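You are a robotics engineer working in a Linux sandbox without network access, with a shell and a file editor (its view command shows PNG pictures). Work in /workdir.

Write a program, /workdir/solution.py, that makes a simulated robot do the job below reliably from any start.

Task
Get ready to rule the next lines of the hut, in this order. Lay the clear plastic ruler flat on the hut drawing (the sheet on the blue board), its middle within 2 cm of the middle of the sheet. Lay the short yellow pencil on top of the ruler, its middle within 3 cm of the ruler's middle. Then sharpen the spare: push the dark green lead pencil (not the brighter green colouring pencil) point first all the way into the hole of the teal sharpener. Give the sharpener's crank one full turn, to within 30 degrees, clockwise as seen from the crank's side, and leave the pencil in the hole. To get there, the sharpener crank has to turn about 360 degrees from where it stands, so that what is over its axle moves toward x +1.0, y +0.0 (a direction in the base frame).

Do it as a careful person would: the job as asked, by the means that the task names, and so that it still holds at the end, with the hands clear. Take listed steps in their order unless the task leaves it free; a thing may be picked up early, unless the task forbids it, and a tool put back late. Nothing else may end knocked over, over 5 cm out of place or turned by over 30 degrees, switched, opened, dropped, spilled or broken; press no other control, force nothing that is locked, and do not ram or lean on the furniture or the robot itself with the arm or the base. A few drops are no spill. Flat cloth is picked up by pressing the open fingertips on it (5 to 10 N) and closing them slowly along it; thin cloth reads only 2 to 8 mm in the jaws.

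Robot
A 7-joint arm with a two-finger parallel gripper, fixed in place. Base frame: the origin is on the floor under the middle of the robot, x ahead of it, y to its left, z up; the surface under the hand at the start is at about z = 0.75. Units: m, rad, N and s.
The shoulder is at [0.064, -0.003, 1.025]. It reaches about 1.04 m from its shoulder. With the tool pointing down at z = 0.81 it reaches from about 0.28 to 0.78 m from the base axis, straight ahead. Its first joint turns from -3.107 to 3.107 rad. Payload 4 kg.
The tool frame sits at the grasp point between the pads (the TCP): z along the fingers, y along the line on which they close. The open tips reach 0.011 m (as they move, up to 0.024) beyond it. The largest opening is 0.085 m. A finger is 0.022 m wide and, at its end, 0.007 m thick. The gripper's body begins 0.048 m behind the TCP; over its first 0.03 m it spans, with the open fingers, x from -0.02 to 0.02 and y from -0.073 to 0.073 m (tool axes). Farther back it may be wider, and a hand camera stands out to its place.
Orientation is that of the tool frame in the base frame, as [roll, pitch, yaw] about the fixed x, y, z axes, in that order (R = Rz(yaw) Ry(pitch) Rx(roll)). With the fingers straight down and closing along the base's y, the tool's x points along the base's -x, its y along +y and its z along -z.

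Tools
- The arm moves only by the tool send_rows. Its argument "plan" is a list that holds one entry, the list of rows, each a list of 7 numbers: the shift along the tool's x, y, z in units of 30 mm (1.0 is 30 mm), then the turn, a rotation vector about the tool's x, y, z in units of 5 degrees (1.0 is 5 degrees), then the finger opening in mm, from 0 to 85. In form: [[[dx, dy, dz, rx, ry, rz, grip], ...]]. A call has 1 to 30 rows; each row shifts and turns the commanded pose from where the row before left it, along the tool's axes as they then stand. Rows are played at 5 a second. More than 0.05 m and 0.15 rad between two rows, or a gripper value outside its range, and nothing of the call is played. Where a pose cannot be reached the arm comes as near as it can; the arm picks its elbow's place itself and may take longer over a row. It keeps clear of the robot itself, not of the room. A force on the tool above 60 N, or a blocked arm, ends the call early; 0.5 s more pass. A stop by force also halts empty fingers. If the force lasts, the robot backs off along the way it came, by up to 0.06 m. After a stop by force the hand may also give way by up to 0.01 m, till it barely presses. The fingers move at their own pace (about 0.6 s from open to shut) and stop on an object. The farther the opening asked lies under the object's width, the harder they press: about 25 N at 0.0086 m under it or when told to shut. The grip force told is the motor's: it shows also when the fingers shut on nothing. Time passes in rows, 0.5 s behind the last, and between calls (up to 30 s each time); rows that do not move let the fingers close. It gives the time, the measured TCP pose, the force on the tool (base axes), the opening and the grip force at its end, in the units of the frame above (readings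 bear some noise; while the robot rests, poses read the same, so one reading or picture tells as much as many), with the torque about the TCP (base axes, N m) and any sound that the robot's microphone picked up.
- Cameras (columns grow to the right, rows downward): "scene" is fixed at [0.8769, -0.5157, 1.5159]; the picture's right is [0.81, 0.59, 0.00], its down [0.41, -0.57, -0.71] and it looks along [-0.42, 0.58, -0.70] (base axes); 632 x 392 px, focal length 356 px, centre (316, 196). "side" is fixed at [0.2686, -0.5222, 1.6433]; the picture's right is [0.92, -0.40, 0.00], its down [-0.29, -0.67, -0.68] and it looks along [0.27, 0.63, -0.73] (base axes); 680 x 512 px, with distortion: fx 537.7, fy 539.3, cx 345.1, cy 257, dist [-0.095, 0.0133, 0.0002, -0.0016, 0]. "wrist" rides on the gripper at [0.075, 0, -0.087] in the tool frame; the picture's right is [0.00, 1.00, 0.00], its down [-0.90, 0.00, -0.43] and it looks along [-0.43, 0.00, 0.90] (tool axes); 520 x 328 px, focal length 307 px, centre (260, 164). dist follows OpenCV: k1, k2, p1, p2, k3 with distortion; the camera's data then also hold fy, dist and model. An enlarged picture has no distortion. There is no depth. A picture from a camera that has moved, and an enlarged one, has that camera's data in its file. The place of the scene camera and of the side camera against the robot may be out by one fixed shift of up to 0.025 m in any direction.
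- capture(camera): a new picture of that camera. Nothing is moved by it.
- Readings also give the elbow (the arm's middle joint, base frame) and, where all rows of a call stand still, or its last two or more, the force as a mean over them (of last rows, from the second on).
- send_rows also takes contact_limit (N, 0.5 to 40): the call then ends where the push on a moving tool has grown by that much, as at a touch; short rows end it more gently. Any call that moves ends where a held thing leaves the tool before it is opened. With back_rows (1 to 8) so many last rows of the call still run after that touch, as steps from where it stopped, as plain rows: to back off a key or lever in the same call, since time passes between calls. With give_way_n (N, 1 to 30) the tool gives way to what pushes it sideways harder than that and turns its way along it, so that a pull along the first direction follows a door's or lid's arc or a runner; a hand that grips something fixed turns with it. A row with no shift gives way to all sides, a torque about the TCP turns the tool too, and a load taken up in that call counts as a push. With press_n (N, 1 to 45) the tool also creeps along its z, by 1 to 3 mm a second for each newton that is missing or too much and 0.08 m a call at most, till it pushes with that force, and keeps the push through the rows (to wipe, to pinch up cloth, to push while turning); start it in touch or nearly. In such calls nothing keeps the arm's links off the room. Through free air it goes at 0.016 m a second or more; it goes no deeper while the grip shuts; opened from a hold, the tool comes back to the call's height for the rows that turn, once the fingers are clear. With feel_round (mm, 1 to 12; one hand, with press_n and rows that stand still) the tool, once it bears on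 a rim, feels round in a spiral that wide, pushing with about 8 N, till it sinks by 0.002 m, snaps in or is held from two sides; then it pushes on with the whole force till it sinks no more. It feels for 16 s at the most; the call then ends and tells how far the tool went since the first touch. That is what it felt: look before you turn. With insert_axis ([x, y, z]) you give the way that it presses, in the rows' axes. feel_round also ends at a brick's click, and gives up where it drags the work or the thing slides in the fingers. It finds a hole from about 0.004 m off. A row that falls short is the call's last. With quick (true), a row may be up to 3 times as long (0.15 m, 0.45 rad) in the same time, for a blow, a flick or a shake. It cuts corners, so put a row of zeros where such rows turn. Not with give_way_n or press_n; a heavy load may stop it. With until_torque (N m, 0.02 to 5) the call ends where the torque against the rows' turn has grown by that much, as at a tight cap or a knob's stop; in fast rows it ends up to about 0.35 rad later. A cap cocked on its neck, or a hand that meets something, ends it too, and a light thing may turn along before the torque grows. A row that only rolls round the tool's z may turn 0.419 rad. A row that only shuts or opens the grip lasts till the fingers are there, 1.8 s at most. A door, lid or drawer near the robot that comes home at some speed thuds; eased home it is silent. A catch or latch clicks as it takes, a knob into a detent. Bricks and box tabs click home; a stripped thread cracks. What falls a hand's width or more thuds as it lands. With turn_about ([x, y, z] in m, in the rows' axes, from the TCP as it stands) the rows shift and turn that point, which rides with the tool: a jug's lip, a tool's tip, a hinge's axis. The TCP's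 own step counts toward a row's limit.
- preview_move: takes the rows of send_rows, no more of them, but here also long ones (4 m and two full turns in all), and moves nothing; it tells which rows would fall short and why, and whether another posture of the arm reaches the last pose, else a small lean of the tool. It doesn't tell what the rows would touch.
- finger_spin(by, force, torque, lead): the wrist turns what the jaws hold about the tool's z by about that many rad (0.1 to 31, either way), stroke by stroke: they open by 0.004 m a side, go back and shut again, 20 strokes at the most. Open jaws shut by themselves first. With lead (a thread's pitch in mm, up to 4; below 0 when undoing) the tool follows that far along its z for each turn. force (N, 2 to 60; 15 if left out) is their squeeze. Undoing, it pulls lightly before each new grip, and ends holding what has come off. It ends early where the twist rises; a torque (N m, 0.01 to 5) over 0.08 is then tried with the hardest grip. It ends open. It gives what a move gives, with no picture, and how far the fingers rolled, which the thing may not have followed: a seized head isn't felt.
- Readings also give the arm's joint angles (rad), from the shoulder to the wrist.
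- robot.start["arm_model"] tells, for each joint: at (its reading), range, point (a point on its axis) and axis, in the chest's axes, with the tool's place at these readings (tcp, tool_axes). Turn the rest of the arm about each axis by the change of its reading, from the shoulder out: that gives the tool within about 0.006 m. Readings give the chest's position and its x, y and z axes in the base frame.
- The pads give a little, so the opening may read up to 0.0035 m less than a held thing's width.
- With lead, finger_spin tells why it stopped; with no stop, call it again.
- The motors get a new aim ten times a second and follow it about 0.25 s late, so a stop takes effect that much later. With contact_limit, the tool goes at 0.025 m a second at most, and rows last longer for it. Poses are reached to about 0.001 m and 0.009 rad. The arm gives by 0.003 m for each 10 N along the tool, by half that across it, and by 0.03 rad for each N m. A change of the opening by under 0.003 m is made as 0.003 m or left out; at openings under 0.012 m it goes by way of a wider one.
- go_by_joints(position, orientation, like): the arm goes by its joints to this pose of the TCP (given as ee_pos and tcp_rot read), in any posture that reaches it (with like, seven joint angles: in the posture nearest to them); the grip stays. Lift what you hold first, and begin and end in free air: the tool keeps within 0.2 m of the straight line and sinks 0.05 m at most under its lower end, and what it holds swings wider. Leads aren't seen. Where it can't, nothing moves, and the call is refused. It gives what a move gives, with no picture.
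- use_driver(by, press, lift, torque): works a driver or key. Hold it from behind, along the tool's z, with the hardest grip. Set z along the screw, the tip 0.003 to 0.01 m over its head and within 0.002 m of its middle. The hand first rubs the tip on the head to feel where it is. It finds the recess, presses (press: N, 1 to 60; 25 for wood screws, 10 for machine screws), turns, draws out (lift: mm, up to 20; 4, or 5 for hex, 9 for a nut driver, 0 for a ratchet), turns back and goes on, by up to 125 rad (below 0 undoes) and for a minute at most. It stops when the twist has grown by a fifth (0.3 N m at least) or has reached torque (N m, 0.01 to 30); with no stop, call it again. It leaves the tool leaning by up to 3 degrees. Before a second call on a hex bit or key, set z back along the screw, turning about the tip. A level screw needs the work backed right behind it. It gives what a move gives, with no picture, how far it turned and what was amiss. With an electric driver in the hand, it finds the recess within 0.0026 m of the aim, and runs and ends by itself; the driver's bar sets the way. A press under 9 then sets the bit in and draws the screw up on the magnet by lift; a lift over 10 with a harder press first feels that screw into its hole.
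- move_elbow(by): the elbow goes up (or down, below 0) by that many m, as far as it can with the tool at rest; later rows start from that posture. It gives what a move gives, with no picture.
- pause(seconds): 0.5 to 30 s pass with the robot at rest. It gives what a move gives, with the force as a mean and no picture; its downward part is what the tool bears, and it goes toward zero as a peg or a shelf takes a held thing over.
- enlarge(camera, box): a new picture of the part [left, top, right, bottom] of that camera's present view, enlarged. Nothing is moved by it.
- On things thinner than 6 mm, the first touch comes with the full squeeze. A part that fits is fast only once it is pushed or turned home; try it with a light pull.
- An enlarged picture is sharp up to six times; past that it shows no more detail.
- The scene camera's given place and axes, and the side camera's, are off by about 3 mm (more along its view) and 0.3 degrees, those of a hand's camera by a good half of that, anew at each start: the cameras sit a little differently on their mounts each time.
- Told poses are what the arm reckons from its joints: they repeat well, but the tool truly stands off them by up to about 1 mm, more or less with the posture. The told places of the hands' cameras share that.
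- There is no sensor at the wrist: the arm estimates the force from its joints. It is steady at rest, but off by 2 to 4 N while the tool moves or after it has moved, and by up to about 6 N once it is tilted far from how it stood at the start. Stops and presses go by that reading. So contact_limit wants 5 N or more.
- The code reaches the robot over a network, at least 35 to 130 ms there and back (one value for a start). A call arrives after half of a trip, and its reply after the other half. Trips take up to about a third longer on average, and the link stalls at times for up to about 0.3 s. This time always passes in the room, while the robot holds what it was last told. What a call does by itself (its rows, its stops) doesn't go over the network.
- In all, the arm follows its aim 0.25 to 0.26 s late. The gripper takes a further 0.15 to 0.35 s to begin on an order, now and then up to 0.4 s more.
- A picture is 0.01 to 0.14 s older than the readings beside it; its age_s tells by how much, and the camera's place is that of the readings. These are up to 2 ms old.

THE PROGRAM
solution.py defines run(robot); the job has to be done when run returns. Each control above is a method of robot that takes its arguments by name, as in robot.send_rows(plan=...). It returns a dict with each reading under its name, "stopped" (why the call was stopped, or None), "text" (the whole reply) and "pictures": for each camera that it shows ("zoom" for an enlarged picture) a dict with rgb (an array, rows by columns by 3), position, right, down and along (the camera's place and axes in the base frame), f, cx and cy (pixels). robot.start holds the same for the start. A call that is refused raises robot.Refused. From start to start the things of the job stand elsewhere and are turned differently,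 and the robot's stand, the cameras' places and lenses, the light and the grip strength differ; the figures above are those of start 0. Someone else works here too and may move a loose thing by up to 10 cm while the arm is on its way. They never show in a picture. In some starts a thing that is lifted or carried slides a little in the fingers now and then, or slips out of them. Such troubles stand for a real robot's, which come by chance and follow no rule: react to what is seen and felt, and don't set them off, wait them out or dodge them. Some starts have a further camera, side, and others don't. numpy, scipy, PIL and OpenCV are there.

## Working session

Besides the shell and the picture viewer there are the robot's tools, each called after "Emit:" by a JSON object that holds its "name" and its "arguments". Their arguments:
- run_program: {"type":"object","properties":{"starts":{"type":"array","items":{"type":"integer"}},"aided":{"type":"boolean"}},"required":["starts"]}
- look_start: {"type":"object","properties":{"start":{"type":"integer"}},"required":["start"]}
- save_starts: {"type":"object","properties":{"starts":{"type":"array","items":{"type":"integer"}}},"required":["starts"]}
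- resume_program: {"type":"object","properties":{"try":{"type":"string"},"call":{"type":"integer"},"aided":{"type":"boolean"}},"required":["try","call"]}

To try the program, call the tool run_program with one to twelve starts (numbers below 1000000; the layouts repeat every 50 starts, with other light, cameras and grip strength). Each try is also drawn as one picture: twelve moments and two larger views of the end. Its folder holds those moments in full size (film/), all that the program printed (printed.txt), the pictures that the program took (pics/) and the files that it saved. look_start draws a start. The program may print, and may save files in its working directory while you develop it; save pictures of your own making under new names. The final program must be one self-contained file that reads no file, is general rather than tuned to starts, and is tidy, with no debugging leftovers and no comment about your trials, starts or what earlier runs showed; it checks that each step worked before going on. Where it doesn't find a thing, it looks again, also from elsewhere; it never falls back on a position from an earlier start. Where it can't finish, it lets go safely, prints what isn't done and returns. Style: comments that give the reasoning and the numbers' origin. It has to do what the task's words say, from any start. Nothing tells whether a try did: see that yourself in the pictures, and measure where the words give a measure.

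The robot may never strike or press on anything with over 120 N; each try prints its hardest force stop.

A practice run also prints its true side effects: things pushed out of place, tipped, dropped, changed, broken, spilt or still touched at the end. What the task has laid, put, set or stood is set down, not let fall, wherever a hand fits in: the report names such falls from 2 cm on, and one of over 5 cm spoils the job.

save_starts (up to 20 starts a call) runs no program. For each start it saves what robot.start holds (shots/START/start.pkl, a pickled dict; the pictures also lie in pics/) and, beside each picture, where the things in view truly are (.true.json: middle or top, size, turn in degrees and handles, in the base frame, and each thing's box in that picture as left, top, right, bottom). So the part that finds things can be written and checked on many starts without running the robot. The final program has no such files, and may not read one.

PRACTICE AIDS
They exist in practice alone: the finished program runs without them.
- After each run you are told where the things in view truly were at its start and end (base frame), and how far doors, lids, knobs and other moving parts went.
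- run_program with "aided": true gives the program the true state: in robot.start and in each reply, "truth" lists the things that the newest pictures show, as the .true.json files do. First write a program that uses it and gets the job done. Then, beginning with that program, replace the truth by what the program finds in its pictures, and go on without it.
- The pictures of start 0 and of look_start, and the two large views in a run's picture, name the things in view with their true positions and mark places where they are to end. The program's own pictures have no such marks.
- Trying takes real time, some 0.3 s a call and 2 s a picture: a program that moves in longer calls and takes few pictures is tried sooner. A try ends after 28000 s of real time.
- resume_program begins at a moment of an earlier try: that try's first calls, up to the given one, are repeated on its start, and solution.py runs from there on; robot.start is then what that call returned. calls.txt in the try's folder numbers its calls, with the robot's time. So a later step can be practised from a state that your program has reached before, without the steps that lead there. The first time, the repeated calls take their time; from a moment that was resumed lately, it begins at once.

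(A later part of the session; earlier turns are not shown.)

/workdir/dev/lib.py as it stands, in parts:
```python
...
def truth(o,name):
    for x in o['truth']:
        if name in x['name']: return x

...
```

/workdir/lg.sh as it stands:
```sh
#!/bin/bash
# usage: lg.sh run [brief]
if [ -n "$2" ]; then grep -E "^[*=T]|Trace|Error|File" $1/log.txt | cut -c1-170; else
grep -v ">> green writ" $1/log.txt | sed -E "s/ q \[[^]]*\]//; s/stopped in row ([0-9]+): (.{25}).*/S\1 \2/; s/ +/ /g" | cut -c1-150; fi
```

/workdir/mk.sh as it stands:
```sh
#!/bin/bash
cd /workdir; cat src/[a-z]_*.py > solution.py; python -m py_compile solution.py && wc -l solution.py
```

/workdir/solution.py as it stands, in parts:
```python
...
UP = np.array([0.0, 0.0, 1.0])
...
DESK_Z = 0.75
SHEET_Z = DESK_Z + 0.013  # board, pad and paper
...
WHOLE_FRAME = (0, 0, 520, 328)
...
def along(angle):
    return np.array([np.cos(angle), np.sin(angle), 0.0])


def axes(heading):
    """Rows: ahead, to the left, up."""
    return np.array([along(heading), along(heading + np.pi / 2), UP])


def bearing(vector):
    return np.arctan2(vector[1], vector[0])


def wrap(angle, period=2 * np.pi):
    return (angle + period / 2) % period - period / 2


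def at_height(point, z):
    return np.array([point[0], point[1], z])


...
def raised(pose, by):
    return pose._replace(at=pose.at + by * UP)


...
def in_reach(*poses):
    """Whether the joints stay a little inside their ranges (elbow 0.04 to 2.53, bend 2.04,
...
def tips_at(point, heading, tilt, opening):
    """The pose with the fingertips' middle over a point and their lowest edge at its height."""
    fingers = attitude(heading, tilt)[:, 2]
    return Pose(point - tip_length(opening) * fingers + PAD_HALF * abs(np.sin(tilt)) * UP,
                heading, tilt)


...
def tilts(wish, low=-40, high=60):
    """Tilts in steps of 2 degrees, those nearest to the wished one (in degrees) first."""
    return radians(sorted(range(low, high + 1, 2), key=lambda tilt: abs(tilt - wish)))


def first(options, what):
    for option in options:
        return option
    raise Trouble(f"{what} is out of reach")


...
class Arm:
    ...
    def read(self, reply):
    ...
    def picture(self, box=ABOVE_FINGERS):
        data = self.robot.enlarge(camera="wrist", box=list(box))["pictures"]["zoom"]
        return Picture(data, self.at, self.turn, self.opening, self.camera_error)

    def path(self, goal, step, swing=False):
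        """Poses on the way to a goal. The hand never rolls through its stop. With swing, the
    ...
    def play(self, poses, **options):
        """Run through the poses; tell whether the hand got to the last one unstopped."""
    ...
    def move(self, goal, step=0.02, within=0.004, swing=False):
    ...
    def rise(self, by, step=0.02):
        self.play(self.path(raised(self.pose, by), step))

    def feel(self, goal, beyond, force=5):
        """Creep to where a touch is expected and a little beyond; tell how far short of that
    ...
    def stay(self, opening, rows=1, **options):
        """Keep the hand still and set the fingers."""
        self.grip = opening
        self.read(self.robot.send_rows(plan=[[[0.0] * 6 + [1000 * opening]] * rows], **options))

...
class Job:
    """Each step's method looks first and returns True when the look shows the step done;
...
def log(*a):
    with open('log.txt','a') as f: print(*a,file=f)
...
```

```bash
cd /workdir && cat > dev/x5.py <<'E'

def _run(robot):
    global JOB
    job=Job(robot); arm=job.arm; T=lambda n:next(v for k,(v,t) in robot.truth.items() if n in k)
    D=lambda:[t for k,(v,t) in robot.truth.items() if 'drawing' in k][0]
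    def P():
        c=np.array(D()['own_corners']); return np.array(T('ruler')[0])*1000,c.mean(0)*1000,T('ruler')[1],np.degrees(bearing(c[1]-c[0])),np.array(T('pad')[0])*1000
    def RH():
        c,h=np.array(T('ruler')[0]),radians(T('ruler')[1]); b=bearing(c); return c,wrap(h-b,np.pi)+b
    def drag(pt,h,d,n,step,tag):
        p=first((p for p in (tips_at(at_height(pt,SHEET_Z+0.002),h,t,0.008) for t in tilts(0)) if in_reach(raised(p,0.03),p._replace(at=p.at+d))),"x"); arm.grip=0.008
        s0=P(); arm.move(raised(p,0.02),0.02); arm.move(raised(p,0.006),within=0.002); arm.feel(p,0.004)
        arm.stay(0.008,2,press_n=n); arm.play(arm.path(p._replace(at=arm.at+d),step),press_n=n); top=D().get('top_z'); arm.rise(0.02,0.007); s1=P()
        f=lambda v:(v@axes(bearing(d)).T)[:2].round(0)
        log('TROUBLE',tag,f'n {n} step {step} tilt {np.degrees(p.tilt):.0f} ruler',f(s1[0]-s0[0]),s1[2]-s0[2],'paper',f(s1[1]-s0[1]),round(s1[3]-s0[3]),'pad',f(s1[4]-s0[4]),top,D().get('top_z'))
    for way,n,step in ((2,3,0.01),(2,7,0.04),(2,14,0.01),(1,3,0.04),(-1,14,0.01),(0,3,0.004),(0,7,0.04)):
        c,h=RH(); d=0.03*along(h+way*np.pi/2)
        try:
            drag(c-0.04*along(h),h,d,n,step,f'RULER way {way}')
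            c,h=RH(); s=P()[1]/1000
            drag(s+(-0.1*along(h) if way%2==0 else -0.06*along(h+way*np.pi/2)),h,-0.8*d,3,0.01,'   paper back')
        except Trouble: arm.rise(0.02)
E
./mk.sh; cat dev/x5.py >> solution.py
```

```text
1390 solution.py
```

Emit:
{"name": "resume_program", "arguments": {"try": "021_start213", "call": 117, "aided": true}}

```text
start 213: the program ran to its end; ended at 282 s after 86 calls; force stops 0; side effects: drawing was pushed out of place; ruler is still touched; ruler doesn't lie flat; picture: runs/029_start213/film.png
truly, at the start (base frame, m): clear ruler middle [0.311, 0.396, 0.751], turned 0.0 degrees; green writing pad top [0.66, 0.548, 0.763], turned -90.0 degrees; short yellow pencil middle [0.284, 0.5, 0.754], turned -90.0 degrees; green soft lead pencil middle [0.466, 0.32, 0.754], turned 68.0 degrees; hole of the pencil sharpener top [0.65, -0.146, 0.824], turned -90.0 degrees; sharpener crank middle [0.65, -0.197, 0.8], turned to 0.0 degrees (shut 0.0, open 360.0)
truly, at the end (base frame, m): clear ruler middle [0.743, 0.494, 0.808], turned 44.0 degrees; green writing pad top [0.722, 0.537, 0.763], turned -87.0 degrees; short yellow pencil middle [0.284, 0.5, 0.754], turned -90.0 degrees; green soft lead pencil middle [0.466, 0.32, 0.754], turned 68.0 degrees; hole of the pencil sharpener top [0.65, -0.146, 0.824], turned -90.0 degrees; sharpener crank middle [0.65, -0.197, 0.8], turned to 0.0 degrees (shut 0.0, open 360.0); green writing pad middle [0.722, 0.537, 0.761], turned 96.0 degrees; blue lap board middle [0.687, 0.563, 0.755], turned 93.0 degrees; drawing of the hut middle [0.789, 0.532, 0.762], its own corners [[0.862, 0.365, 0.761], [0.922, 0.655, 0.75], [0.717, 0.699, 0.763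], [0.656, 0.408, 0.763]], 100% lying open; white eraser middle [0.58, 0.295, 0.756], turned -65.0 degrees; protractor middle [0.686, 0.247, 0.751], turned -98.0 degrees; blank sheet of paper middle [0.915, 0.52, 0.75], its own corners [[0.806, 0.666, 0.75], [0.814, 0.369, 0.75], [1.024, 0.374, 0.75], [1.016, 0.671, 0.75]], 100% lying open; red coloured pencil middle [0.785, 0.169, 0.758], turned 89.0 degrees; orange coloured pencil middle [0.804, 0.162, 0.758], turned 90.0 degrees; green coloured pencil middle [0.823, 0.166, 0.758], turned 91.0 degrees; wooden pencil tray middle [0.835, 0.165, 0.756], turned -90.0 degrees
truly, parts that move: sharpener crank turns from 0 (shut) to 360 (open) degrees: 0 at the start, 0 to 0 on the way, 0 at the end; lamp shade turns from -50 (shut) to 50 (open) degrees: -0 at the start, -0 to -0 on the way, -0 at the end; watercolour box lid turns from 0 (shut) to 115 (open) degrees: 115 at the start, 115 to 115 on the way, 115 at the end
```

```bash
cd /workdir && grep TROUBLE runs/029_start213/log.txt | cut -c9-200
```

```text
RULER way 2 n 3 step 0.01 tilt 10 ruler [30.  0.] 0.0 paper [30. -1.] 1 pad [1. 1.] 0.764 0.763
   paper back n 3 step 0.01 tilt 0 ruler [26. -1.] 5.0 paper [24.  1.] 1 pad [23.  2.] 0.768 0.765
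RULER way 2 n 7 step 0.04 tilt 10 ruler [25.  1.] 0.0 paper [16. -0.] 0 pad [6. 0.] 0.763 0.763
   paper back n 3 step 0.01 tilt 0 ruler [-24.   8.] 1.0 paper [23. -6.] -4 pad [19. -0.] 0.772 0.766
RULER way 2 n 14 step 0.01 tilt 2 ruler [23.  1.] 1.0 paper [29.  1.] -1 pad [24.  0.] 0.767 0.765
   paper back n 3 step 0.01 tilt 0 ruler [16. -9.] 0.0 paper [24.  1.] 1 pad [22.  1.] 0.765 0.765
RULER way 1 n 3 step 0.04 tilt 0 ruler [30. -5.] 1.0 paper [17.  0.] -7 pad [0. 0.] 0.769 0.788
   paper back n 3 step 0.01 tilt 16 ruler [97. 95.] 1.0 paper [93. 99.] -1 pad [19. -1.] 0.769 0.769
RULER way -1 n 14 step 0.01 tilt 16 ruler [31.  6.] 1.0 paper [26.  3.] 1 pad [27.  3.] 0.769 0.769
   paper back n 3 step 0.01 tilt 34 ruler [ 78. -85.] 1.0 paper [12.  0.] -1 pad [1. 0.] 0.769 0.769
the arm cannot get where it should
RULER way 0 n 7 step 0.04 tilt 36 ruler [25. -1.] 1.0 paper [19.  0.] 0 pad [25.  0.] 0.772 0.772
   paper back n 3 step 0.01 tilt 20 ruler [116.  69.] 0.0 paper [22.  5.] -2 pad [16.  3.] 0.769 0.769
```

```bash
cd /workdir && ./lg.sh runs/021_start213 b | head -20; grep -n -m3 -B2 "slide_ruler" runs/021_start213/log.txt | cut -c1-100; cat > dev/x6.py <<'E'

def _run(robot):
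    global JOB
    job=Job(robot); arm=job.arm; T=lambda n:next(v for k,(v,t) in robot.truth.items() if n in k)
    def RH():
        c,h=np.array(T('ruler')[0]),radians(T('ruler')[1]); b=bearing(c)-0.5; return c,wrap(h-b,np.pi)+b
    arm.picture(WHOLE_FRAME); home,h0=RH()
    for k,(tilt,pr,to) in enumerate(TRIALS):
        c,h=RH(); c=at_height(c,DESK_Z)+0.0015*(k%3-1)*along(h+np.pi/2)
        p=tips_at(c,h+0.03*(-1)**k,radians(tilt),0.028); arm.grip=0.036
        try:
            arm.move(raised(p,0.02),0.02); arm.move(raised(p,0.006),0.005,within=0.0005); s=arm.feel(p,0.004); z0=arm.at[2]
            if pr: arm.stay(0.036,2,press_n=pr)
            arm.stay(0.030); arm.stay(to); w=arm.opening; r1=T('ruler'); F=robot.o['contact_force'][2]
            if not 0.027<w<0.029: arm.stay(0.036); arm.rise(0.02,0.007); log('TROUBLE',tilt,pr,to,f'touch {s*1000:.1f} F {F:.0f} FAIL w {w*1000:.1f}',r1[0][2],r1[2]); continue
            arm.rise(0.015,0.005); r2=T('ruler'); w2=arm.opening
            arm.move(p._replace(at=arm.at+[0.0,-0.05,0]),0.025); arm.move(p._replace(at=at_height(p.at+(home-c),arm.at[2]),heading=h0),0.025); r3=T('ruler'); w3=arm.opening
            arm.feel(raised(arm.pose,-0.014),0.003); arm.stay(0.036); arm.rise(0.02,0.007)
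        except Trouble: arm.stay(0.04); arm.rise(0.02); continue
        log('TROUBLE',tilt,pr,to,f'touch {s*1000:.1f} F {F:.0f} w {w*1000:.1f} {w2*1000:.1f} {w3*1000:.1f} ruler z',*[f'{r[0][2]}/{r[2]}' for r in (r1,r2,r3,T('ruler'))])
TRIALS=[(t,pr,to) for t in (0,14) for pr in (0,6) for to in (0.0265,0.0255,0.024)]
E
./mk.sh; cat dev/x6.py >> solution.py
```

```text
* get_bearings
* survey
= find sheet [0.6579 0.5496 0.763 ] 90.0 doubt 0.19 err [-1.6 -2.1] -3.0
* measure_sharpener
= find sharpener [ 0.65   -0.1409  0.814 ] 0.0 doubt 0.06
= measure_sharpener (Sighting(middle=array([ 0.6513, -0.0974,  0.824 ]), heading=np.float64(1.569154227530382), doubt=np.float64(0.38078624514755716)), array([-0.0008, -0
* lay_ruler
= find ruler [0.3124 0.3955 0.751 ] 0.5 doubt 0.56 err [-1.4  0.5] 0.5
* slide_ruler
= confirm True
= feel -0.3
* lay_ruler
= find ruler [0.2862 0.397  0.751 ] -0.0 doubt 0.57 err [-2.2 -0. ] -0.0
* carry_ruler
= low ruler score (np.float32(5.162732), array([0.2767, 0.3965, 0.751 ]), np.float64(-1.6774776012695725e-15))
= confirm True
= feel 0.9
* DROP 0.09760457362000645
TROUBLE it slipped out of the fingers
* let_go
40-  33 pic
41-= find ruler [0.3124 0.3955 0.751 ] 0.5 doubt 0.56 err [-1.4  0.5] 0.5
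42:* slide_ruler
--
78-  54 pic
79-= find ruler [0.3761 0.4678 0.751 ] 12.0 doubt 0.57 err [-0.   0.2] -0.0
80:* slide_ruler
--
94-  63 pic
95-= find ruler [0.3984 0.4616 0.751 ] 11.5 doubt 0.56 err [-0.3  0.5] -0.5
96:* slide_ruler
1390 solution.py
```

Emit:
{"name": "resume_program", "arguments": {"try": "021_start213", "call": 54, "aided": true}}

```text
start 213: the program ran to its end; ended at 219 s after 112 calls; force stops 0; side effects: none; picture: runs/030_start213/film.png
truly, at the start (base frame, m): clear ruler middle [0.311, 0.396, 0.751], turned 0.0 degrees; green writing pad top [0.66, 0.548, 0.763], turned -90.0 degrees; short yellow pencil middle [0.284, 0.5, 0.754], turned -90.0 degrees; green soft lead pencil middle [0.466, 0.32, 0.754], turned 68.0 degrees; hole of the pencil sharpener top [0.65, -0.146, 0.824], turned -90.0 degrees; sharpener crank middle [0.65, -0.197, 0.8], turned to 0.0 degrees (shut 0.0, open 360.0)
truly, at the end (base frame, m): clear ruler middle [0.379, 0.461, 0.751], turned 13.0 degrees; green writing pad top [0.66, 0.548, 0.763], turned -90.0 degrees; short yellow pencil middle [0.284, 0.5, 0.754], turned -90.0 degrees; green soft lead pencil middle [0.466, 0.32, 0.754], turned 68.0 degrees; hole of the pencil sharpener top [0.65, -0.146, 0.824], turned -90.0 degrees; sharpener crank middle [0.65, -0.197, 0.8], turned to 0.0 degrees (shut 0.0, open 360.0); white eraser middle [0.58, 0.295, 0.756], turned -65.0 degrees; drawing of the hut middle [0.655, 0.55, 0.763], its own corners [[0.76, 0.401, 0.763], [0.76, 0.698, 0.763], [0.55, 0.698, 0.763], [0.55, 0.401, 0.763]], 100% lying open; green writing pad middle [0.66, 0.548, 0.761], turned 93.0 degrees; blue lap board middle [0.668, 0.549, 0.755],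 turned 91.0 degrees; protractor middle [0.686, 0.247, 0.751], turned -98.0 degrees; even-sided set square middle [0.683, 0.114, 0.751], turned -86.0 degrees
truly, parts that move: sharpener crank turns from 0 (shut) to 360 (open) degrees: 0 at the start, 0 to 0 on the way, 0 at the end; right table drawer slides from 0 (shut) to 320 (open) mm: 0 at the start, 0 to 0 on the way, 0 at the end; ink pad lid turns from 0 (shut) to 170 (open) degrees: 170 at the start, 170 to 170 on the way, 170 at the end; lamp shade turns from -50 (shut) to 50 (open) degrees: -0 at the start, -0 to -0 on the way, -0 at the end
```

```bash
cd /workdir && grep TROUBLE runs/030_start213/log.txt | cut -c9-200
```

```text
0 0 0.0265 touch -0.2 F 3 FAIL w 26.5 0.751 0
0 0 0.0255 touch -0.4 F 4 FAIL w 25.5 0.751 0
0 0 0.024 touch -0.3 F 4 FAIL w 23.9 0.751 0
0 6 0.0265 touch -0.4 F 7 FAIL w 26.0 0.751 0
0 6 0.0255 touch -0.6 F -1 FAIL w 25.2 0.751 0
0 6 0.024 touch -0.5 F 7 FAIL w 22.4 0.751 0
14 0 0.0265 touch -0.4 F 7 FAIL w 26.0 0.751 0
14 0 0.0255 touch -0.3 F 2 FAIL w 24.4 0.751 0
14 0 0.024 touch -0.2 F 5 FAIL w 24.4 0.751 0
14 6 0.0265 touch -0.4 F 5 FAIL w 26.5 0.751 0
14 6 0.0255 touch -0.2 F 5 FAIL w 26.0 0.751 0
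14 6 0.024 touch -0.4 F 1 FAIL w 23.7 0.751 0
```

```bash
cd /workdir && cat > dev/x3.py <<'E'

def _run(robot):
    global JOB
    job=Job(robot); arm=job.arm; T=lambda n:next(v for k,(v,t) in robot.truth.items() if n in k)
    D=lambda:[t for k,(v,t) in robot.truth.items() if 'drawing' in k][0]
    def P(): return np.array(T('ruler')[0])*1000,np.array(T('drawing')[0])*1000,T('ruler')[1]
    def RH():
        c,h=np.array(T('ruler')[0]),radians(T('ruler')[1]); b=bearing(c); return c,wrap(h-b,np.pi)+b
    home,h0=RH()
    for k,(op,to,pr) in enumerate(TRIALS):
        s0=P(); c,h=RH(); spot=at_height(c,SHEET_Z)+0.001*(k%3-1)*along(h+np.pi/2)-BACK*along(h)
        p=first((p for p in (tips_at(spot,h,t,op) for t in tilts(0)) if in_reach(raised(p,0.03),p._replace(at=p.at+0.015*along(h)))),"x"); arm.grip=op
        try:
            arm.move(raised(p,0.02),0.02); arm.move(raised(p,0.006),0.005,within=0.0005); s=arm.feel(raised(p,0.001),0.004)
            z=(arm.at-p.at)[2]
            if pr: arm.stay(op,2,press_n=pr)
            for o in to: arm.stay(o)
            w=arm.opening; r1=T('ruler'); top=D().get('top_z'); tag=f'op {op} to {to} pr {pr} tilt {np.degrees(p.tilt):.0f} z {z*1000:.1f}'
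            if not 0.027<w<0.0285: arm.stay(op); arm.rise(0.02,0.007); log('TROUBLE',tag,f'FAIL w {w*1000:.1f}',r1[0][2],r1[2],top,'then',T('ruler')[2],D().get('top_z')); continue
            arm.rise(0.012,0.003); r2=T('ruler'); w2=arm.opening
            arm.move(tips_at(home-BACK*along(h0)+0.012*(-1)**k*along(h+0.7)+0.012*UP,h0,p.tilt,0.028),0.008); r3=T('ruler')
            arm.feel(raised(arm.pose,-0.009),0.0); arm.stay(0.036); arm.rise(0.02,0.007)
        except Trouble: arm.stay(0.04); arm.rise(0.02); continue
        s2=P()
        log('TROUBLE',tag,f'w {w*1000:.1f} {w2*1000:.1f} top {top} ruler z',*[f'{r[0][2]}/{r[2]}' for r in (r1,r2,r3,T('ruler'))],'paper',(s2[1]-s0[1]).round(0),D().get('top_z'))
BACK=0.062
TRIALS=[(op,to,pr) for n in range(2) for op,to,pr in ((0.031,[0.025],0),(0.034,[0.025],0),(0.031,[0.028,0.025],0),(0.034,[0.031,0.028,0.025],0),(0.031,[0.025],5),(0.034,[0.031,0.028,0.025],5),(0.028,[0.025],0))]
E
./mk.sh; cat dev/x3.py >> solution.py
```

```text
1390 solution.py
```

Emit:
{"name": "resume_program", "arguments": {"try": "021_start213", "call": 117, "aided": true}}

```text
start 213: the program ran to its end; ended at 350 s after 134 calls; force stops 0; side effects: none; picture: runs/031_start213/film.png
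truly, at the start (base frame, m): clear ruler middle [0.311, 0.396, 0.751], turned 0.0 degrees; green writing pad top [0.66, 0.548, 0.763], turned -90.0 degrees; short yellow pencil middle [0.284, 0.5, 0.754], turned -90.0 degrees; green soft lead pencil middle [0.466, 0.32, 0.754], turned 68.0 degrees; hole of the pencil sharpener top [0.65, -0.146, 0.824], turned -90.0 degrees; sharpener crank middle [0.65, -0.197, 0.8], turned to 0.0 degrees (shut 0.0, open 360.0)
truly, at the end (base frame, m): clear ruler middle [0.649, 0.542, 0.764], turned 37.0 degrees; green writing pad top [0.66, 0.548, 0.763], turned -90.0 degrees; short yellow pencil middle [0.284, 0.5, 0.754], turned -90.0 degrees; green soft lead pencil middle [0.466, 0.32, 0.754], turned 68.0 degrees; hole of the pencil sharpener top [0.65, -0.146, 0.824], turned -90.0 degrees; sharpener crank middle [0.65, -0.197, 0.8], turned to 0.0 degrees (shut 0.0, open 360.0); drawing of the hut middle [0.626, 0.541, 0.765], its own corners [[0.733, 0.394, 0.764], [0.729, 0.691, 0.764], [0.52, 0.689, 0.76], [0.523, 0.392, 0.769]], 100% lying open; green writing pad middle [0.66, 0.548, 0.761], turned 93.0 degrees; blue lap board middle [0.668, 0.549, 0.755], turned 91.0 degrees; white eraser middle [0.58, 0.295, 0.756], turned -65.0 degrees; protractor middle [0.686, 0.247, 0.751], turned -98.0 degrees; blank sheet of paper middle [0.915, 0.52, 0.75], its own corners [[0.806, 0.666, 0.75], [0.814, 0.369, 0.75], [1.024, 0.374, 0.75], [1.016, 0.671, 0.75]], 100% lying open; even-sided set square middle [0.683, 0.114, 0.751], turned -86.0 degrees; red coloured pencil middle [0.785, 0.169, 0.758], turned 89.0 degrees; dish of green paint middle [0.89, 0.765, 0.759], turned -90.0 degrees; orange coloured pencil middle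 [0.804, 0.162, 0.758], turned 90.0 degrees
truly, parts that move: sharpener crank turns from 0 (shut) to 360 (open) degrees: 0 at the start, 0 to 0 on the way, 0 at the end; lamp shade turns from -50 (shut) to 50 (open) degrees: -0 at the start, -0 to -0 on the way, -0 at the end
```

```bash
cd /workdir && grep TROUBLE runs/031_start213/log.txt | cut -c9-200
```

```text
op 0.031 to [0.025] pr 0 tilt 8 z 1.3 FAIL w 25.5 0.766 8 0.767 then 0 0.766
op 0.034 to [0.025] pr 0 tilt 8 z 1.4 FAIL w 23.9 0.764 0 0.763 then 0 0.765
op 0.031 to [0.028, 0.025] pr 0 tilt 10 z 1.2 FAIL w 24.4 0.765 4 0.769 then 0 0.764
op 0.034 to [0.031, 0.028, 0.025] pr 0 tilt 8 z 1.4 FAIL w 24.4 0.765 5 0.771 then 0 0.763
op 0.031 to [0.025] pr 5 tilt 12 z 1.2 FAIL w 21.6 0.774 128 0.767 then 180 0.766
op 0.034 to [0.031, 0.028, 0.025] pr 5 tilt 12 z 1.3 FAIL w 22.9 0.765 176 0.764 then 180 0.77
op 0.028 to [0.025] pr 0 tilt 14 z 1.3 FAIL w 21.3 0.764 180 0.769 then 179 0.77
op 0.031 to [0.025] pr 0 tilt 14 z 1.2 FAIL w 23.7 0.765 172 0.776 then 179 0.772
op 0.034 to [0.025] pr 0 tilt 14 z 1.4 FAIL w 24.7 0.764 177 0.775 then 179 0.774
op 0.031 to [0.028, 0.025] pr 0 tilt 14 z 1.3 FAIL w 21.6 0.765 172 0.778 then 179 0.773
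op 0.034 to [0.031, 0.028, 0.025] pr 0 tilt 14 z 1.3 w 27.3 27.3 top 0.778 ruler z 0.766/174 0.777/174 0.778/174 0.765/178 paper [-19.  -7.   0.] 0.773
op 0.031 to [0.025] pr 5 tilt 10 z 1.1 w 27.6 27.6 top 0.778 ruler z 0.766/172 0.775/171 0.777/171 0.765/178 paper [ -9. -21.   0.] 0.775
op 0.034 to [0.031, 0.028, 0.025] pr 5 tilt 6 z 1.3 FAIL w 21.6 0.766 170 0.777 then 180 0.777
op 0.028 to [0.025] pr 0 tilt 6 z 1.6 FAIL w 23.9 0.764 179 0.779 then 179 0.773
```

```bash
cd /workdir && python - <<'E'
import json,glob,numpy as np,os
R=[]
for s in range(50):
    fs=glob.glob(f'shots/{s}/**/*.true.json',recursive=True)
    for f in fs:
        T=json.load(open(f)); T=T if isinstance(T,list) else T.get('things',T.get('truth'))
        d=[t for t in T if 'drawing' in t['name']]
        if d: c=d[0]['centre']; R.append((s,round(float(np.hypot(c[0]-0.06,c[1])),2),round(float(np.degrees(np.arctan2(c[1],c[0]-0.06)))),round(float(np.degrees(np.arctan2(*(np.array(d[0]['corners'][0])-d[0]['corners'][1])[1::-1]))+45)%90-45))); break
print(sorted(R,key=lambda r:r[1]))
E
for r in 020_start204 020_start224 020_start232 020_start246 020_start248; do echo $r $(grep -m1 "find sheet" runs/$r/log.txt | cut -c1-50) $(awk '/^  [0-9]+ /{n=$1} /lay_yellow/{print n; exit}' runs/$r/log.txt); done
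```

```text
[(28, 0.68, 36, 0), (49, 0.74, 43, 0), (23, 0.81, 43, 0)]
020_start204 = find sheet [0.6539 0.5519 0.763 ] 90.2 doubt 0.1 79
020_start224 = find sheet [0.6515 0.6506 0.763 ] 89.9 doubt 0.2 79
020_start232 = find sheet [0.6018 0.4987 0.763 ] 90.2 doubt 0.1 84
020_start246 = find sheet [0.606 0.5041 0.763 ] 90.1 doubt 0.2 87
020_start248 = find sheet [0.6573 0.651 0.763 ] 90.1 doubt 0.2 71
```

```bash
cd /workdir && ls shots | wc -l; ls shots/3 shots/3/*/ | head -20; python - <<'E'
import json,glob,numpy as np,os,collections
R={}
for f in glob.glob('runs/*/log.txt'):
    s=int(f.split('start')[1].split('/')[0])%50
    for l in open(f):
        if l.startswith('= find sheet'):
            v=l.split('[')[1].split(']')[0].split(); R[s]=(round(float(v[0]),2),round(float(v[1]),2),round(float(l.split(']')[1].split()[0]))); break
print(sorted(R.items()))
E
```

```text
50
shots/3:
pics
start.pkl

shots/3/pics/:
000_scene.json
000_scene.png
000_scene.true.json
000_side.json
000_side.png
000_side.true.json
000_wrist.json
000_wrist.png
000_wrist.true.json
[(0, (0.65, 0.5, 90)), (4, (0.65, 0.55, 90)), (5, (0.6, 0.45, 90)), (9, (0.92, -0.0, 45)), (12, (0.92, -0.0, 45)), (13, (0.66, 0.55, 90)), (19, (0.6, 0.55, 90)), (24, (0.65, 0.65, 90)), (30, (0.6, 0.4, 90)), (32, (0.6, 0.5, 90)), (38, (0.92, -0.0, 45)), (41, (0.66, 0.65, 90)), (46, (0.61, 0.5, 90)), (48, (0.66, 0.65, 90))]
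```

```bash
cd /workdir && python - <<'E'
import json,glob,numpy as np,os,collections
R={}
for s in range(50):
    for f in glob.glob(f'shots/{s}/pics/*.true.json'):
        T=json.load(open(f))
        if isinstance(T,dict): T=next(v for v in T.values() if isinstance(v,list))
        d=[t for t in T if 'writing pad' in t['name'] and 'top' in t]
        if d: R[s]=(tuple(np.round(d[0]['top'][:2],2).tolist()),d[0]['yaw']); break
c=collections.defaultdict(list)
for s,v in R.items(): c[v].append(s)
for k in sorted(c): print(k,round(np.hypot(k[0][0]-0.06,k[0][1]),2),c[k])
E
```

```text
((0.61, 0.4), -90.0) 0.68 [6, 16, 28, 30, 43, 44]
((0.61, 0.45), -90.0) 0.71 [5, 17, 33]
((0.61, 0.5), -90.0) 0.74 [10, 18, 22, 25, 31, 32, 35, 36, 37, 40, 42, 46, 49]
((0.61, 0.55), -90.0) 0.78 [1, 3, 19, 27, 29, 39]
((0.66, 0.5), -90.0) 0.78 [0, 15, 21]
((0.66, 0.55), -90.0) 0.81 [2, 4, 7, 8, 11, 13, 14, 20, 23, 26, 34, 45, 47]
((0.66, 0.65), -90.0) 0.88 [24, 41, 48]
((0.92, -0.01), -135.0) 0.86 [9, 12, 38]
```

```bash
cd /workdir && cat > dev/x2.py <<'E'

def _run(robot):
    global JOB
    job=Job(robot); arm=job.arm; T=lambda n:next(v for k,(v,t) in robot.truth.items() if n in k)
    D=lambda:[t for k,(v,t) in robot.truth.items() if 'drawing' in k][0]
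    def P(): return np.array(T('ruler')[0])*1000,np.array(D()['own_corners']).mean(0)*1000,T('ruler')[1]
    def RH():
        c,h=np.array(T('ruler')[0]),radians(T('ruler')[1]); b=bearing(c); return c,wrap(h-b,np.pi)+b
    arm.picture(WHOLE_FRAME)
    for dz,way,tilt in TRIALS:
        c,h=RH(); d=along(h+way*np.pi/2); hh=h+(way%2)*np.pi/2; edge=(0.014 if way%2 else 0.078)+0.011
        opts=(tips_at(at_height(c-(edge+0.008)*d,SHEET_Z),hh,t,0.008) for t in tilts(tilt))
        try:
            p=first((p for p in opts if in_reach(raised(p,0.02),p._replace(at=p.at+0.03*d))),'x'); arm.grip=0.008
            s0=P(); arm.move(raised(p,0.02),0.03); arm.move(raised(p,0.006),0.005,within=0.001); s=arm.feel(raised(p,0.001),0.004); s1=P()
            a=p._replace(at=at_height(p.at,arm.at[2]+dz)); z0=arm.at[2]
            arm.rise(0.002); arm.move(a,0.003,within=0.0002); errs=[arm.at[2]-z0]
            for k in range(1,6):
                arm.play(arm.path(a._replace(at=a.at+0.006*k*d),0.003)); errs.append(arm.at[2]-z0)
            arm.rise(0.015,0.005)
        except Trouble: arm.rise(0.02); continue
        s2=P(); f=lambda v:(v@axes(bearing(d)).T)[:2].round(0)
        log('TROUBLE',f'dz {dz*1000} way {way} tilt {np.degrees(p.tilt):.0f} touch {s*1000+1:.1f} moved',f(s1[1]-s0[1]),'push: ruler',f(s2[0]-s1[0]),s2[2]-s1[2],'paper',f(s2[1]-s1[1]),'z',(np.array(errs)*1000).round(1))
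TRIALS=[(0.0007,-1,0),(0.0007,1,0),(0.0004,-1,0),(0.0004,1,0),(0.001,-1,0),(0.001,1,0),(0.0007,0,0),(0.0004,0,20)]
E
./mk.sh; cat dev/x2.py >> solution.py
```

```text
1390 solution.py
```

Emit:
{"name": "resume_program", "arguments": {"try": "020_start232", "call": 84, "aided": true}}

```text
start 232: the program ran to its end; ended at 180 s after 34 calls; force stops 0; side effects: none; picture: runs/032_start232/film.png
truly, at the start (base frame, m): clear ruler middle [0.477, 0.299, 0.751], turned 0.0 degrees; green writing pad top [0.61, 0.498, 0.763], turned -90.0 degrees; short yellow pencil middle [0.385, 0.748, 0.754], turned -90.0 degrees; green soft lead pencil middle [0.403, 0.213, 0.754], turned 40.0 degrees; hole of the pencil sharpener top [0.6, -0.196, 0.824], turned -90.0 degrees; sharpener crank middle [0.6, -0.247, 0.8], turned to 0.0 degrees (shut 0.0, open 360.0); long set square middle [0.549, -0.066, 0.751], turned -86.0 degrees; shavings drawer middle [0.6, -0.186, 0.768], slid to 0.0 (shut 0.0, open 0.05); even-sided set square middle [0.633, 0.064, 0.751], turned -86.0 degrees; white eraser middle [0.53, 0.245, 0.756], turned -65.0 degrees; green wax crayon middle [0.783, -0.086, 0.759], turned 0.0 degrees; red wax crayon middle [0.783, -0.04, 0.759], turned -2.0 degrees; protractor middle [0.636, 0.197, 0.751], turned -98.0 degrees; yellow wax crayon middle [0.787, -0.063, 0.759], turned 2.0 degrees; brown wax crayon middle [0.783, -0.132, 0.759], turned 2.0 degrees; blue wax crayon middle [0.787, -0.109, 0.759], turned -2.0 degrees
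truly, at the end (base frame, m): clear ruler middle [0.617, 0.494, 0.764], turned 28.0 degrees; green writing pad top [0.61, 0.498, 0.763], turned -90.0 degrees; short yellow pencil middle [0.385, 0.748, 0.754], turned -90.0 degrees; green soft lead pencil middle [0.403, 0.213, 0.754], turned 40.0 degrees; hole of the pencil sharpener top [0.6, -0.196, 0.824], turned -90.0 degrees; sharpener crank middle [0.6, -0.247, 0.8], turned to 0.0 degrees (shut 0.0, open 360.0); green writing pad middle [0.61, 0.498, 0.761], turned 93.0 degrees; drawing of the hut middle [0.616, 0.508, 0.763], its own corners [[0.714, 0.355, 0.763], [0.728, 0.652, 0.763], [0.518, 0.661, 0.763], [0.505, 0.365, 0.763]], 100% lying open; blue lap board middle [0.618, 0.499, 0.755], turned 91.0 degrees; white eraser middle [0.53, 0.245, 0.756], turned -65.0 degrees; protractor middle [0.636, 0.197, 0.751], turned -98.0 degrees; blank sheet of paper middle [0.865, 0.47, 0.75], its own corners [[0.756, 0.616, 0.75], [0.764, 0.319, 0.75], [0.974, 0.324, 0.75], [0.966, 0.621, 0.75]], 100% lying open; even-sided set square middle [0.633, 0.064, 0.751], turned -86.0 degrees; red coloured pencil middle [0.735, 0.119, 0.758], turned 89.0 degrees; dish of green paint middle [0.84, 0.715, 0.759], turned -90.0 degrees; orange coloured pencil middle [0.754, 0.112, 0.758], turned 90.0 degrees
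truly, parts that move: sharpener crank turns from 0 (shut) to 360 (open) degrees: 0 at the start, 0 to 0 on the way, 0 at the end; shavings drawer slides from 0 (shut) to 50 (open) mm: 0 at the start, 0 to 0 on the way, 0 at the end; ink pad lid turns from 0 (shut) to 170 (open) degrees: 170 at the start, 170 to 170 on the way, 170 at the end; lamp shade turns from -50 (shut) to 50 (open) degrees: -0 at the start, -0 to -0 on the way, -0 at the end
```

```bash
cd /workdir && grep TROUBLE runs/032_start232/log.txt | cut -c9-190
```

```text
x is out of reach
x is out of reach
x is out of reach
x is out of reach
x is out of reach
x is out of reach
dz 0.7 way 0 tilt 0 touch 0.9 moved [-0.  0.] push: ruler [ 1. -2.] -1.0 paper [ 1. -1.] z [0.  1.4 0.6 0.9 0.5 1.2]
dz 0.4 way 0 tilt 20 touch 0.3 moved [0. 0.] push: ruler [  6. -10.] -9.0 paper [13.  0.] z [0.  0.3 0.2 0.6 0.2 0. ]
```

```bash
cd /workdir && cat > dev/x6.py <<'E'

def _run(robot):
    global JOB
    job=Job(robot); arm=job.arm; T=lambda n:next(v for k,(v,t) in robot.truth.items() if n in k)
    def RH():
        c,h=np.array(T('ruler')[0]),radians(T('ruler')[1]); b=bearing(c)-0.5; return c,wrap(h-b,np.pi)+b
    arm.picture(WHOLE_FRAME); home,h0=RH()
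    for k,(mode,op,pr) in enumerate(TRIALS):
        c,h=RH(); turn=radians(30)*(-1)**k
        try:
            if mode=='cage':
                p=tips_at(at_height(c,DESK_Z),h,0,0.028); arm.grip=0.036
                arm.move(raised(p,0.02),0.03); arm.move(raised(p,0.006),0.005,within=0.001); s=arm.feel(p,0.004); arm.stay(op)
            else:
                p=tips_at(at_height(c,DESK_Z+0.002),h+np.pi/2,0,op); arm.grip=op
                arm.move(raised(p,0.02),0.03); arm.move(raised(p,0.006),0.005,within=0.001); s=arm.feel(p,0.004)
            o={'press_n':pr} if pr else {}
            if pr: arm.stay(op,2,**o)
            arm.play(arm.path(p._replace(at=arm.at,heading=p.heading+turn),0.01),**o); w=arm.opening
            if mode=='cage': arm.stay(0.036)
            arm.rise(0.02,0.007)
        except Trouble: arm.stay(0.04); arm.rise(0.02); continue
        c2,h2=RH(); log('TROUBLE',mode,op,pr,f'touch {s*1000:.1f} w {w*1000:.1f} asked {np.degrees(turn):.0f} got {np.degrees(h2-h):.0f} moved',((c2-c)*1000).round(0))
TRIALS=[t for t in (('cage',0.028,0),('cage',0.025,0),('cage',0.025,5),('press',0.08,7),('press',0.06,7),('press',0.08,12)) for n in range(2)]
E
./mk.sh; cat dev/x6.py >> solution.py
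```

```text
1390 solution.py
```

Emit:
{"name": "resume_program", "arguments": {"try": "021_start213", "call": 54, "aided": true}}

```text
start 213: the program ran to its end; ended at 227 s after 90 calls; force stops 0; side effects: clear ruler was let fall 2 cm into its place; picture: runs/033_start213/film.png
truly, at the start (base frame, m): clear ruler middle [0.311, 0.396, 0.751], turned 0.0 degrees; green writing pad top [0.66, 0.548, 0.763], turned -90.0 degrees; short yellow pencil middle [0.284, 0.5, 0.754], turned -90.0 degrees; green soft lead pencil middle [0.466, 0.32, 0.754], turned 68.0 degrees; hole of the pencil sharpener top [0.65, -0.146, 0.824], turned -90.0 degrees; sharpener crank middle [0.65, -0.197, 0.8], turned to 0.0 degrees (shut 0.0, open 360.0)
truly, at the end (base frame, m): clear ruler middle [0.38, 0.47, 0.751], turned 7.0 degrees; green writing pad top [0.66, 0.548, 0.763], turned -90.0 degrees; short yellow pencil middle [0.284, 0.5, 0.754], turned -90.0 degrees; green soft lead pencil middle [0.466, 0.32, 0.754], turned 68.0 degrees; hole of the pencil sharpener top [0.65, -0.146, 0.824], turned -90.0 degrees; sharpener crank middle [0.65, -0.197, 0.8], turned to 0.0 degrees (shut 0.0, open 360.0); white eraser middle [0.58, 0.295, 0.756], turned -65.0 degrees; drawing of the hut middle [0.655, 0.55, 0.763], its own corners [[0.76, 0.401, 0.763], [0.76, 0.698, 0.763], [0.55, 0.698, 0.763], [0.55, 0.401, 0.763]], 100% lying open; green writing pad middle [0.66, 0.548, 0.761], turned 93.0 degrees; blue lap board middle [0.668, 0.549, 0.755], turned 91.0 degrees; protractor middle [0.686, 0.247, 0.751], turned -98.0 degrees; even-sided set square middle [0.683, 0.114, 0.751], turned -86.0 degrees
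truly, parts that move: sharpener crank turns from 0 (shut) to 360 (open) degrees: 0 at the start, 0 to 0 on the way, 0 at the end
```

```bash
cd /workdir && grep TROUBLE runs/033_start213/log.txt | cut -c9-200
```

```text
cage 0.028 0 touch -0.2 w 28.3 asked 30 got 2 moved [ 1. -1.  0.]
cage 0.028 0 touch -0.3 w 28.9 asked -30 got -2 moved [-1.  0.  0.]
cage 0.025 0 touch -0.2 w 25.5 asked 30 got 1 moved [0. 0. 0.]
cage 0.025 0 touch -0.4 w 25.5 asked -30 got -1 moved [-1.  0.  0.]
cage 0.025 5 touch -0.5 w 25.2 asked 30 got 0 moved [ 0. -1.  0.]
cage 0.025 5 touch -0.5 w 25.2 asked -30 got -1 moved [-1.  0.  0.]
press 0.08 7 touch -0.4 w 77.2 asked 30 got 17 moved [ 3. -3.  0.]
press 0.08 7 touch -0.5 w 77.5 asked -30 got -15 moved [-1. -2.  0.]
press 0.06 7 touch -0.7 w 56.7 asked 30 got 1 moved [0. 1. 0.]
press 0.06 7 touch -0.4 w 60.8 asked -30 got -6 moved [0. 8. 0.]
press 0.08 12 touch -0.2 w 79.3 asked 30 got 13 moved [ 2. -2.  0.]
press 0.08 12 touch -0.3 w 79.6 asked -30 got -14 moved [2. 2. 0.]
```

```bash
cd /workdir && cat > dev/x6.py <<'E'

def _run(robot):
    global JOB
    job=Job(robot); arm=job.arm; T=lambda n:next(v for k,(v,t) in robot.truth.items() if n in k)
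    def RH():
        c,h=np.array(T('ruler')[0]),radians(T('ruler')[1]); b=bearing(c)-0.5; return c,wrap(h-b,np.pi)+b
    arm.picture(WHOLE_FRAME); home,h0=RH()
    for k,(mode,op,pr,tilt,back) in enumerate(TRIALS):
        c,h=RH(); turn=radians(30 if mode=='end' else 50)*(-1)**k; top=at_height(c,DESK_Z+0.002)
        try:
            if mode=='end': P=[tips_at(top-back*along(h+a),h+a,radians(tilt),op) for a in np.linspace(0,turn,11)]
            else: P=[tips_at(top,h+np.pi/2+a-0.2*turn,radians(tilt),op) for a in np.linspace(0,turn,14)]
            p=P[0]; arm.grip=op
            arm.move(raised(p,0.02),0.03); arm.move(raised(p,0.006),0.005,within=0.001); s=arm.feel(p,0.004)
            arm.stay(op,2,press_n=pr); z=arm.at[2]
            arm.play([q._replace(at=at_height(q.at,z)) for q in P[1:]],press_n=pr); w=arm.opening
            arm.rise(0.02,0.007); zz=T('ruler')[0][2]
        except Trouble: arm.stay(0.04); arm.rise(0.02); continue
        c2,h2=RH(); log('TROUBLE',mode,op,pr,tilt,back,f'touch {s*1000:.1f} w {w*1000:.1f} asked {np.degrees(turn):.0f} got {np.degrees(h2-h):.0f} moved',((c2-c)*1000).round(0),zz)
TRIALS=[t for t in (('end',0.012,7,0,0.067),('end',0.012,4,0,0.072),('end',0.012,7,12,0.06),('wide',0.085,7,0,0),('wide',0.085,4,0,0)) for n in range(2)]
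E
./mk.sh; cat dev/x6.py >> solution.py
```

```text
1390 solution.py
```

Emit:
{"name": "resume_program", "arguments": {"try": "021_start213", "call": 54, "aided": true}}

```text
start 213: the program ran to its end; ended at 180 s after 62 calls; force stops 0; side effects: clear ruler was let fall 2 cm into its place; picture: runs/034_start213/film.png
truly, at the start (base frame, m): clear ruler middle [0.311, 0.396, 0.751], turned 0.0 degrees; green writing pad top [0.66, 0.548, 0.763], turned -90.0 degrees; short yellow pencil middle [0.284, 0.5, 0.754], turned -90.0 degrees; green soft lead pencil middle [0.466, 0.32, 0.754], turned 68.0 degrees; hole of the pencil sharpener top [0.65, -0.146, 0.824], turned -90.0 degrees; sharpener crank middle [0.65, -0.197, 0.8], turned to 0.0 degrees (shut 0.0, open 360.0)
truly, at the end (base frame, m): clear ruler middle [0.399, 0.48, 0.751], turned 18.0 degrees; green writing pad top [0.66, 0.548, 0.763], turned -90.0 degrees; short yellow pencil middle [0.284, 0.5, 0.754], turned -90.0 degrees; green soft lead pencil middle [0.466, 0.32, 0.754], turned 68.0 degrees; hole of the pencil sharpener top [0.65, -0.146, 0.824], turned -90.0 degrees; sharpener crank middle [0.65, -0.197, 0.8], turned to 0.0 degrees (shut 0.0, open 360.0); white eraser middle [0.58, 0.295, 0.756], turned -65.0 degrees; drawing of the hut middle [0.655, 0.55, 0.763], its own corners [[0.76, 0.401, 0.763], [0.76, 0.698, 0.763], [0.55, 0.698, 0.763], [0.55, 0.401, 0.763]], 100% lying open; green writing pad middle [0.66, 0.548, 0.761], turned 93.0 degrees; blue lap board middle [0.668, 0.549, 0.755], turned 91.0 degrees; protractor middle [0.686, 0.247, 0.751], turned -98.0 degrees; even-sided set square middle [0.683, 0.114, 0.751], turned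 -86.0 degrees
truly, parts that move: sharpener crank turns from 0 (shut) to 360 (open) degrees: 0 at the start, 0 to 0 on the way, 0 at the end
```

```bash
cd /workdir && grep TROUBLE runs/034_start213/log.txt | cut -c9-200
```

```text
end 0.012 7 0 0.067 touch -0.2 w 12.5 asked 30 got 21 moved [ 4. -4.  0.] 0.751
end 0.012 7 0 0.067 touch -0.1 w 12.5 asked -30 got -13 moved [-2. 12.  0.] 0.751
end 0.012 4 0 0.072 touch -0.2 w 12.0 asked 30 got 20 moved [ 3. -6.  0.] 0.751
end 0.012 4 0 0.072 touch -0.1 w 12.5 asked -30 got -15 moved [-4. 11.  0.] 0.751
end 0.012 7 12 0.06 touch -0.2 w 12.5 asked 30 got 18 moved [ 9. -7.  0.] 0.751
end 0.012 7 12 0.06 touch -0.1 w 12.5 asked -30 got -21 moved [-1.  9.  0.] 0.751
wide 0.085 7 0 0 touch -0.4 w 85.5 asked 50 got 33 moved [ 4. -1.  0.] 0.751
wide 0.085 7 0 0 touch -0.4 w 85.5 asked -50 got -33 moved [0. 0. 0.] 0.751
wide 0.085 4 0 0 touch -0.7 w 85.3 asked 50 got 24 moved [11. -7.  0.] 0.751
wide 0.085 4 0 0 touch -0.2 w 85.3 asked -50 got -28 moved [-1.  5.  0.] 0.751
```

```bash
cd /workdir && python - <<'E'
s=open('dev/x3.py').read()
s=s[:s.index('BACK=0.062')]+"BACK=0.0\nTRIALS=[(op,to,pr) for n in range(4) for op,to,pr in ((0.031,[0.0252],0),(0.030,[0.0255],3),(0.029,[0.0255],0))]\n"
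s=s.replace("    home,h0=RH()","    arm.picture(WHOLE_FRAME); home,h0=RH()").replace("tilts(0)","tilts(16)")
open('dev/x3.py','w').write(s)
E
./mk.sh; cat dev/x3.py >> solution.py
```

```text
1390 solution.py
```

Emit:
{"name": "resume_program", "arguments": {"try": "020_start232", "call": 84, "aided": true}}

```text
start 232: the program ran to its end; ended at 268 s after 99 calls; force stops 0; side effects: none; picture: runs/035_start232/film.png
truly, at the start (base frame, m): clear ruler middle [0.477, 0.299, 0.751], turned 0.0 degrees; green writing pad top [0.61, 0.498, 0.763], turned -90.0 degrees; short yellow pencil middle [0.385, 0.748, 0.754], turned -90.0 degrees; green soft lead pencil middle [0.403, 0.213, 0.754], turned 40.0 degrees; hole of the pencil sharpener top [0.6, -0.196, 0.824], turned -90.0 degrees; sharpener crank middle [0.6, -0.247, 0.8], turned to 0.0 degrees (shut 0.0, open 360.0); long set square middle [0.549, -0.066, 0.751], turned -86.0 degrees; shavings drawer middle [0.6, -0.186, 0.768], slid to 0.0 (shut 0.0, open 0.05); even-sided set square middle [0.633, 0.064, 0.751], turned -86.0 degrees; white eraser middle [0.53, 0.245, 0.756], turned -65.0 degrees; green wax crayon middle [0.783, -0.086, 0.759], turned 0.0 degrees; red wax crayon middle [0.783, -0.04, 0.759], turned -2.0 degrees; protractor middle [0.636, 0.197, 0.751], turned -98.0 degrees; yellow wax crayon middle [0.787, -0.063, 0.759], turned 2.0 degrees; brown wax crayon middle [0.783, -0.132, 0.759], turned 2.0 degrees; blue wax crayon middle [0.787, -0.109, 0.759], turned -2.0 degrees
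truly, at the end (base frame, m): clear ruler middle [0.599, 0.497, 0.765], turned 77.0 degrees; green writing pad top [0.61, 0.498, 0.763], turned -90.0 degrees; short yellow pencil middle [0.385, 0.748, 0.754], turned -90.0 degrees; green soft lead pencil middle [0.403, 0.213, 0.754], turned 40.0 degrees; hole of the pencil sharpener top [0.6, -0.196, 0.824], turned -90.0 degrees; sharpener crank middle [0.6, -0.247, 0.8], turned to 0.0 degrees (shut 0.0, open 360.0); drawing of the hut middle [0.603, 0.501, 0.766], its own corners [[0.717, 0.36, 0.765], [0.696, 0.656, 0.763], [0.488, 0.641, 0.766], [0.508, 0.346, 0.766]], 100% lying open; green writing pad middle [0.61, 0.498, 0.761], turned 93.0 degrees; blue lap board middle [0.618, 0.499, 0.755], turned 91.0 degrees; white eraser middle [0.53, 0.245, 0.756], turned -65.0 degrees; blank sheet of paper middle [0.865, 0.47, 0.75], its own corners [[0.756, 0.616, 0.75], [0.764, 0.319, 0.75], [0.974, 0.324, 0.75], [0.966, 0.621, 0.75]], 100% lying open; protractor middle [0.636, 0.197, 0.751], turned -98.0 degrees; dish of green paint middle [0.84, 0.715, 0.759], turned -90.0 degrees; dish of red paint middle [0.8, 0.775, 0.759], turned -90.0 degrees; red coloured pencil middle [0.735, 0.119, 0.758], turned 89.0 degrees; watercolour box middle [0.655, 0.885, 0.757], turned -90.0 degrees
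truly, parts that move: sharpener crank turns from 0 (shut) to 360 (open) degrees: 0 at the start, 0 to 0 on the way, 0 at the end; shavings drawer slides from 0 (shut) to 50 (open) mm: 0 at the start, 0 to 0 on the way, 0 at the end; lamp shade turns from -50 (shut) to 50 (open) degrees: -0 at the start, -0 to -0 on the way, -0 at the end
```

```bash
cd /workdir && grep TROUBLE runs/035_start232/log.txt | cut -c9-200
```

```text
op 0.031 to [0.0252] pr 0 tilt 16 z 0.5 FAIL w 25.6 0.765 4 0.763 then 0 0.763
op 0.03 to [0.0255] pr 3 tilt 16 z 0.6 FAIL w 26.8 0.768 12 0.769 then 1 0.767
op 0.029 to [0.0255] pr 0 tilt 16 z 1.0 FAIL w 25.6 0.764 0 0.772 then 1 0.77
op 0.031 to [0.0252] pr 0 tilt 16 z 1.0 FAIL w 24.0 0.77 26 0.777 then 0 0.768
op 0.03 to [0.0255] pr 3 tilt 16 z 0.7 FAIL w 25.2 0.769 21 0.773 then 6 0.768
op 0.029 to [0.0255] pr 0 tilt 16 z 0.9 FAIL w 24.8 0.765 4 0.77 then 3 0.771
op 0.031 to [0.0252] pr 0 tilt 16 z 0.5 FAIL w 24.0 0.766 9 0.777 then 6 0.773
op 0.03 to [0.0255] pr 3 tilt 16 z 0.5 FAIL w 24.8 0.769 21 0.777 then 4 0.774
op 0.029 to [0.0255] pr 0 tilt 16 z 0.4 FAIL w 25.6 0.764 2 0.772 then 3 0.775
op 0.031 to [0.0252] pr 0 tilt 16 z 0.7 FAIL w 23.6 0.764 2 0.774 then 2 0.777
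op 0.03 to [0.0255] pr 3 tilt 16 z 0.3 FAIL w 25.6 0.767 11 0.78 then 9 0.775
op 0.029 to [0.0255] pr 0 tilt 16 z 0.8 FAIL w 25.2 0.764 2 0.775 then 3 0.774
```

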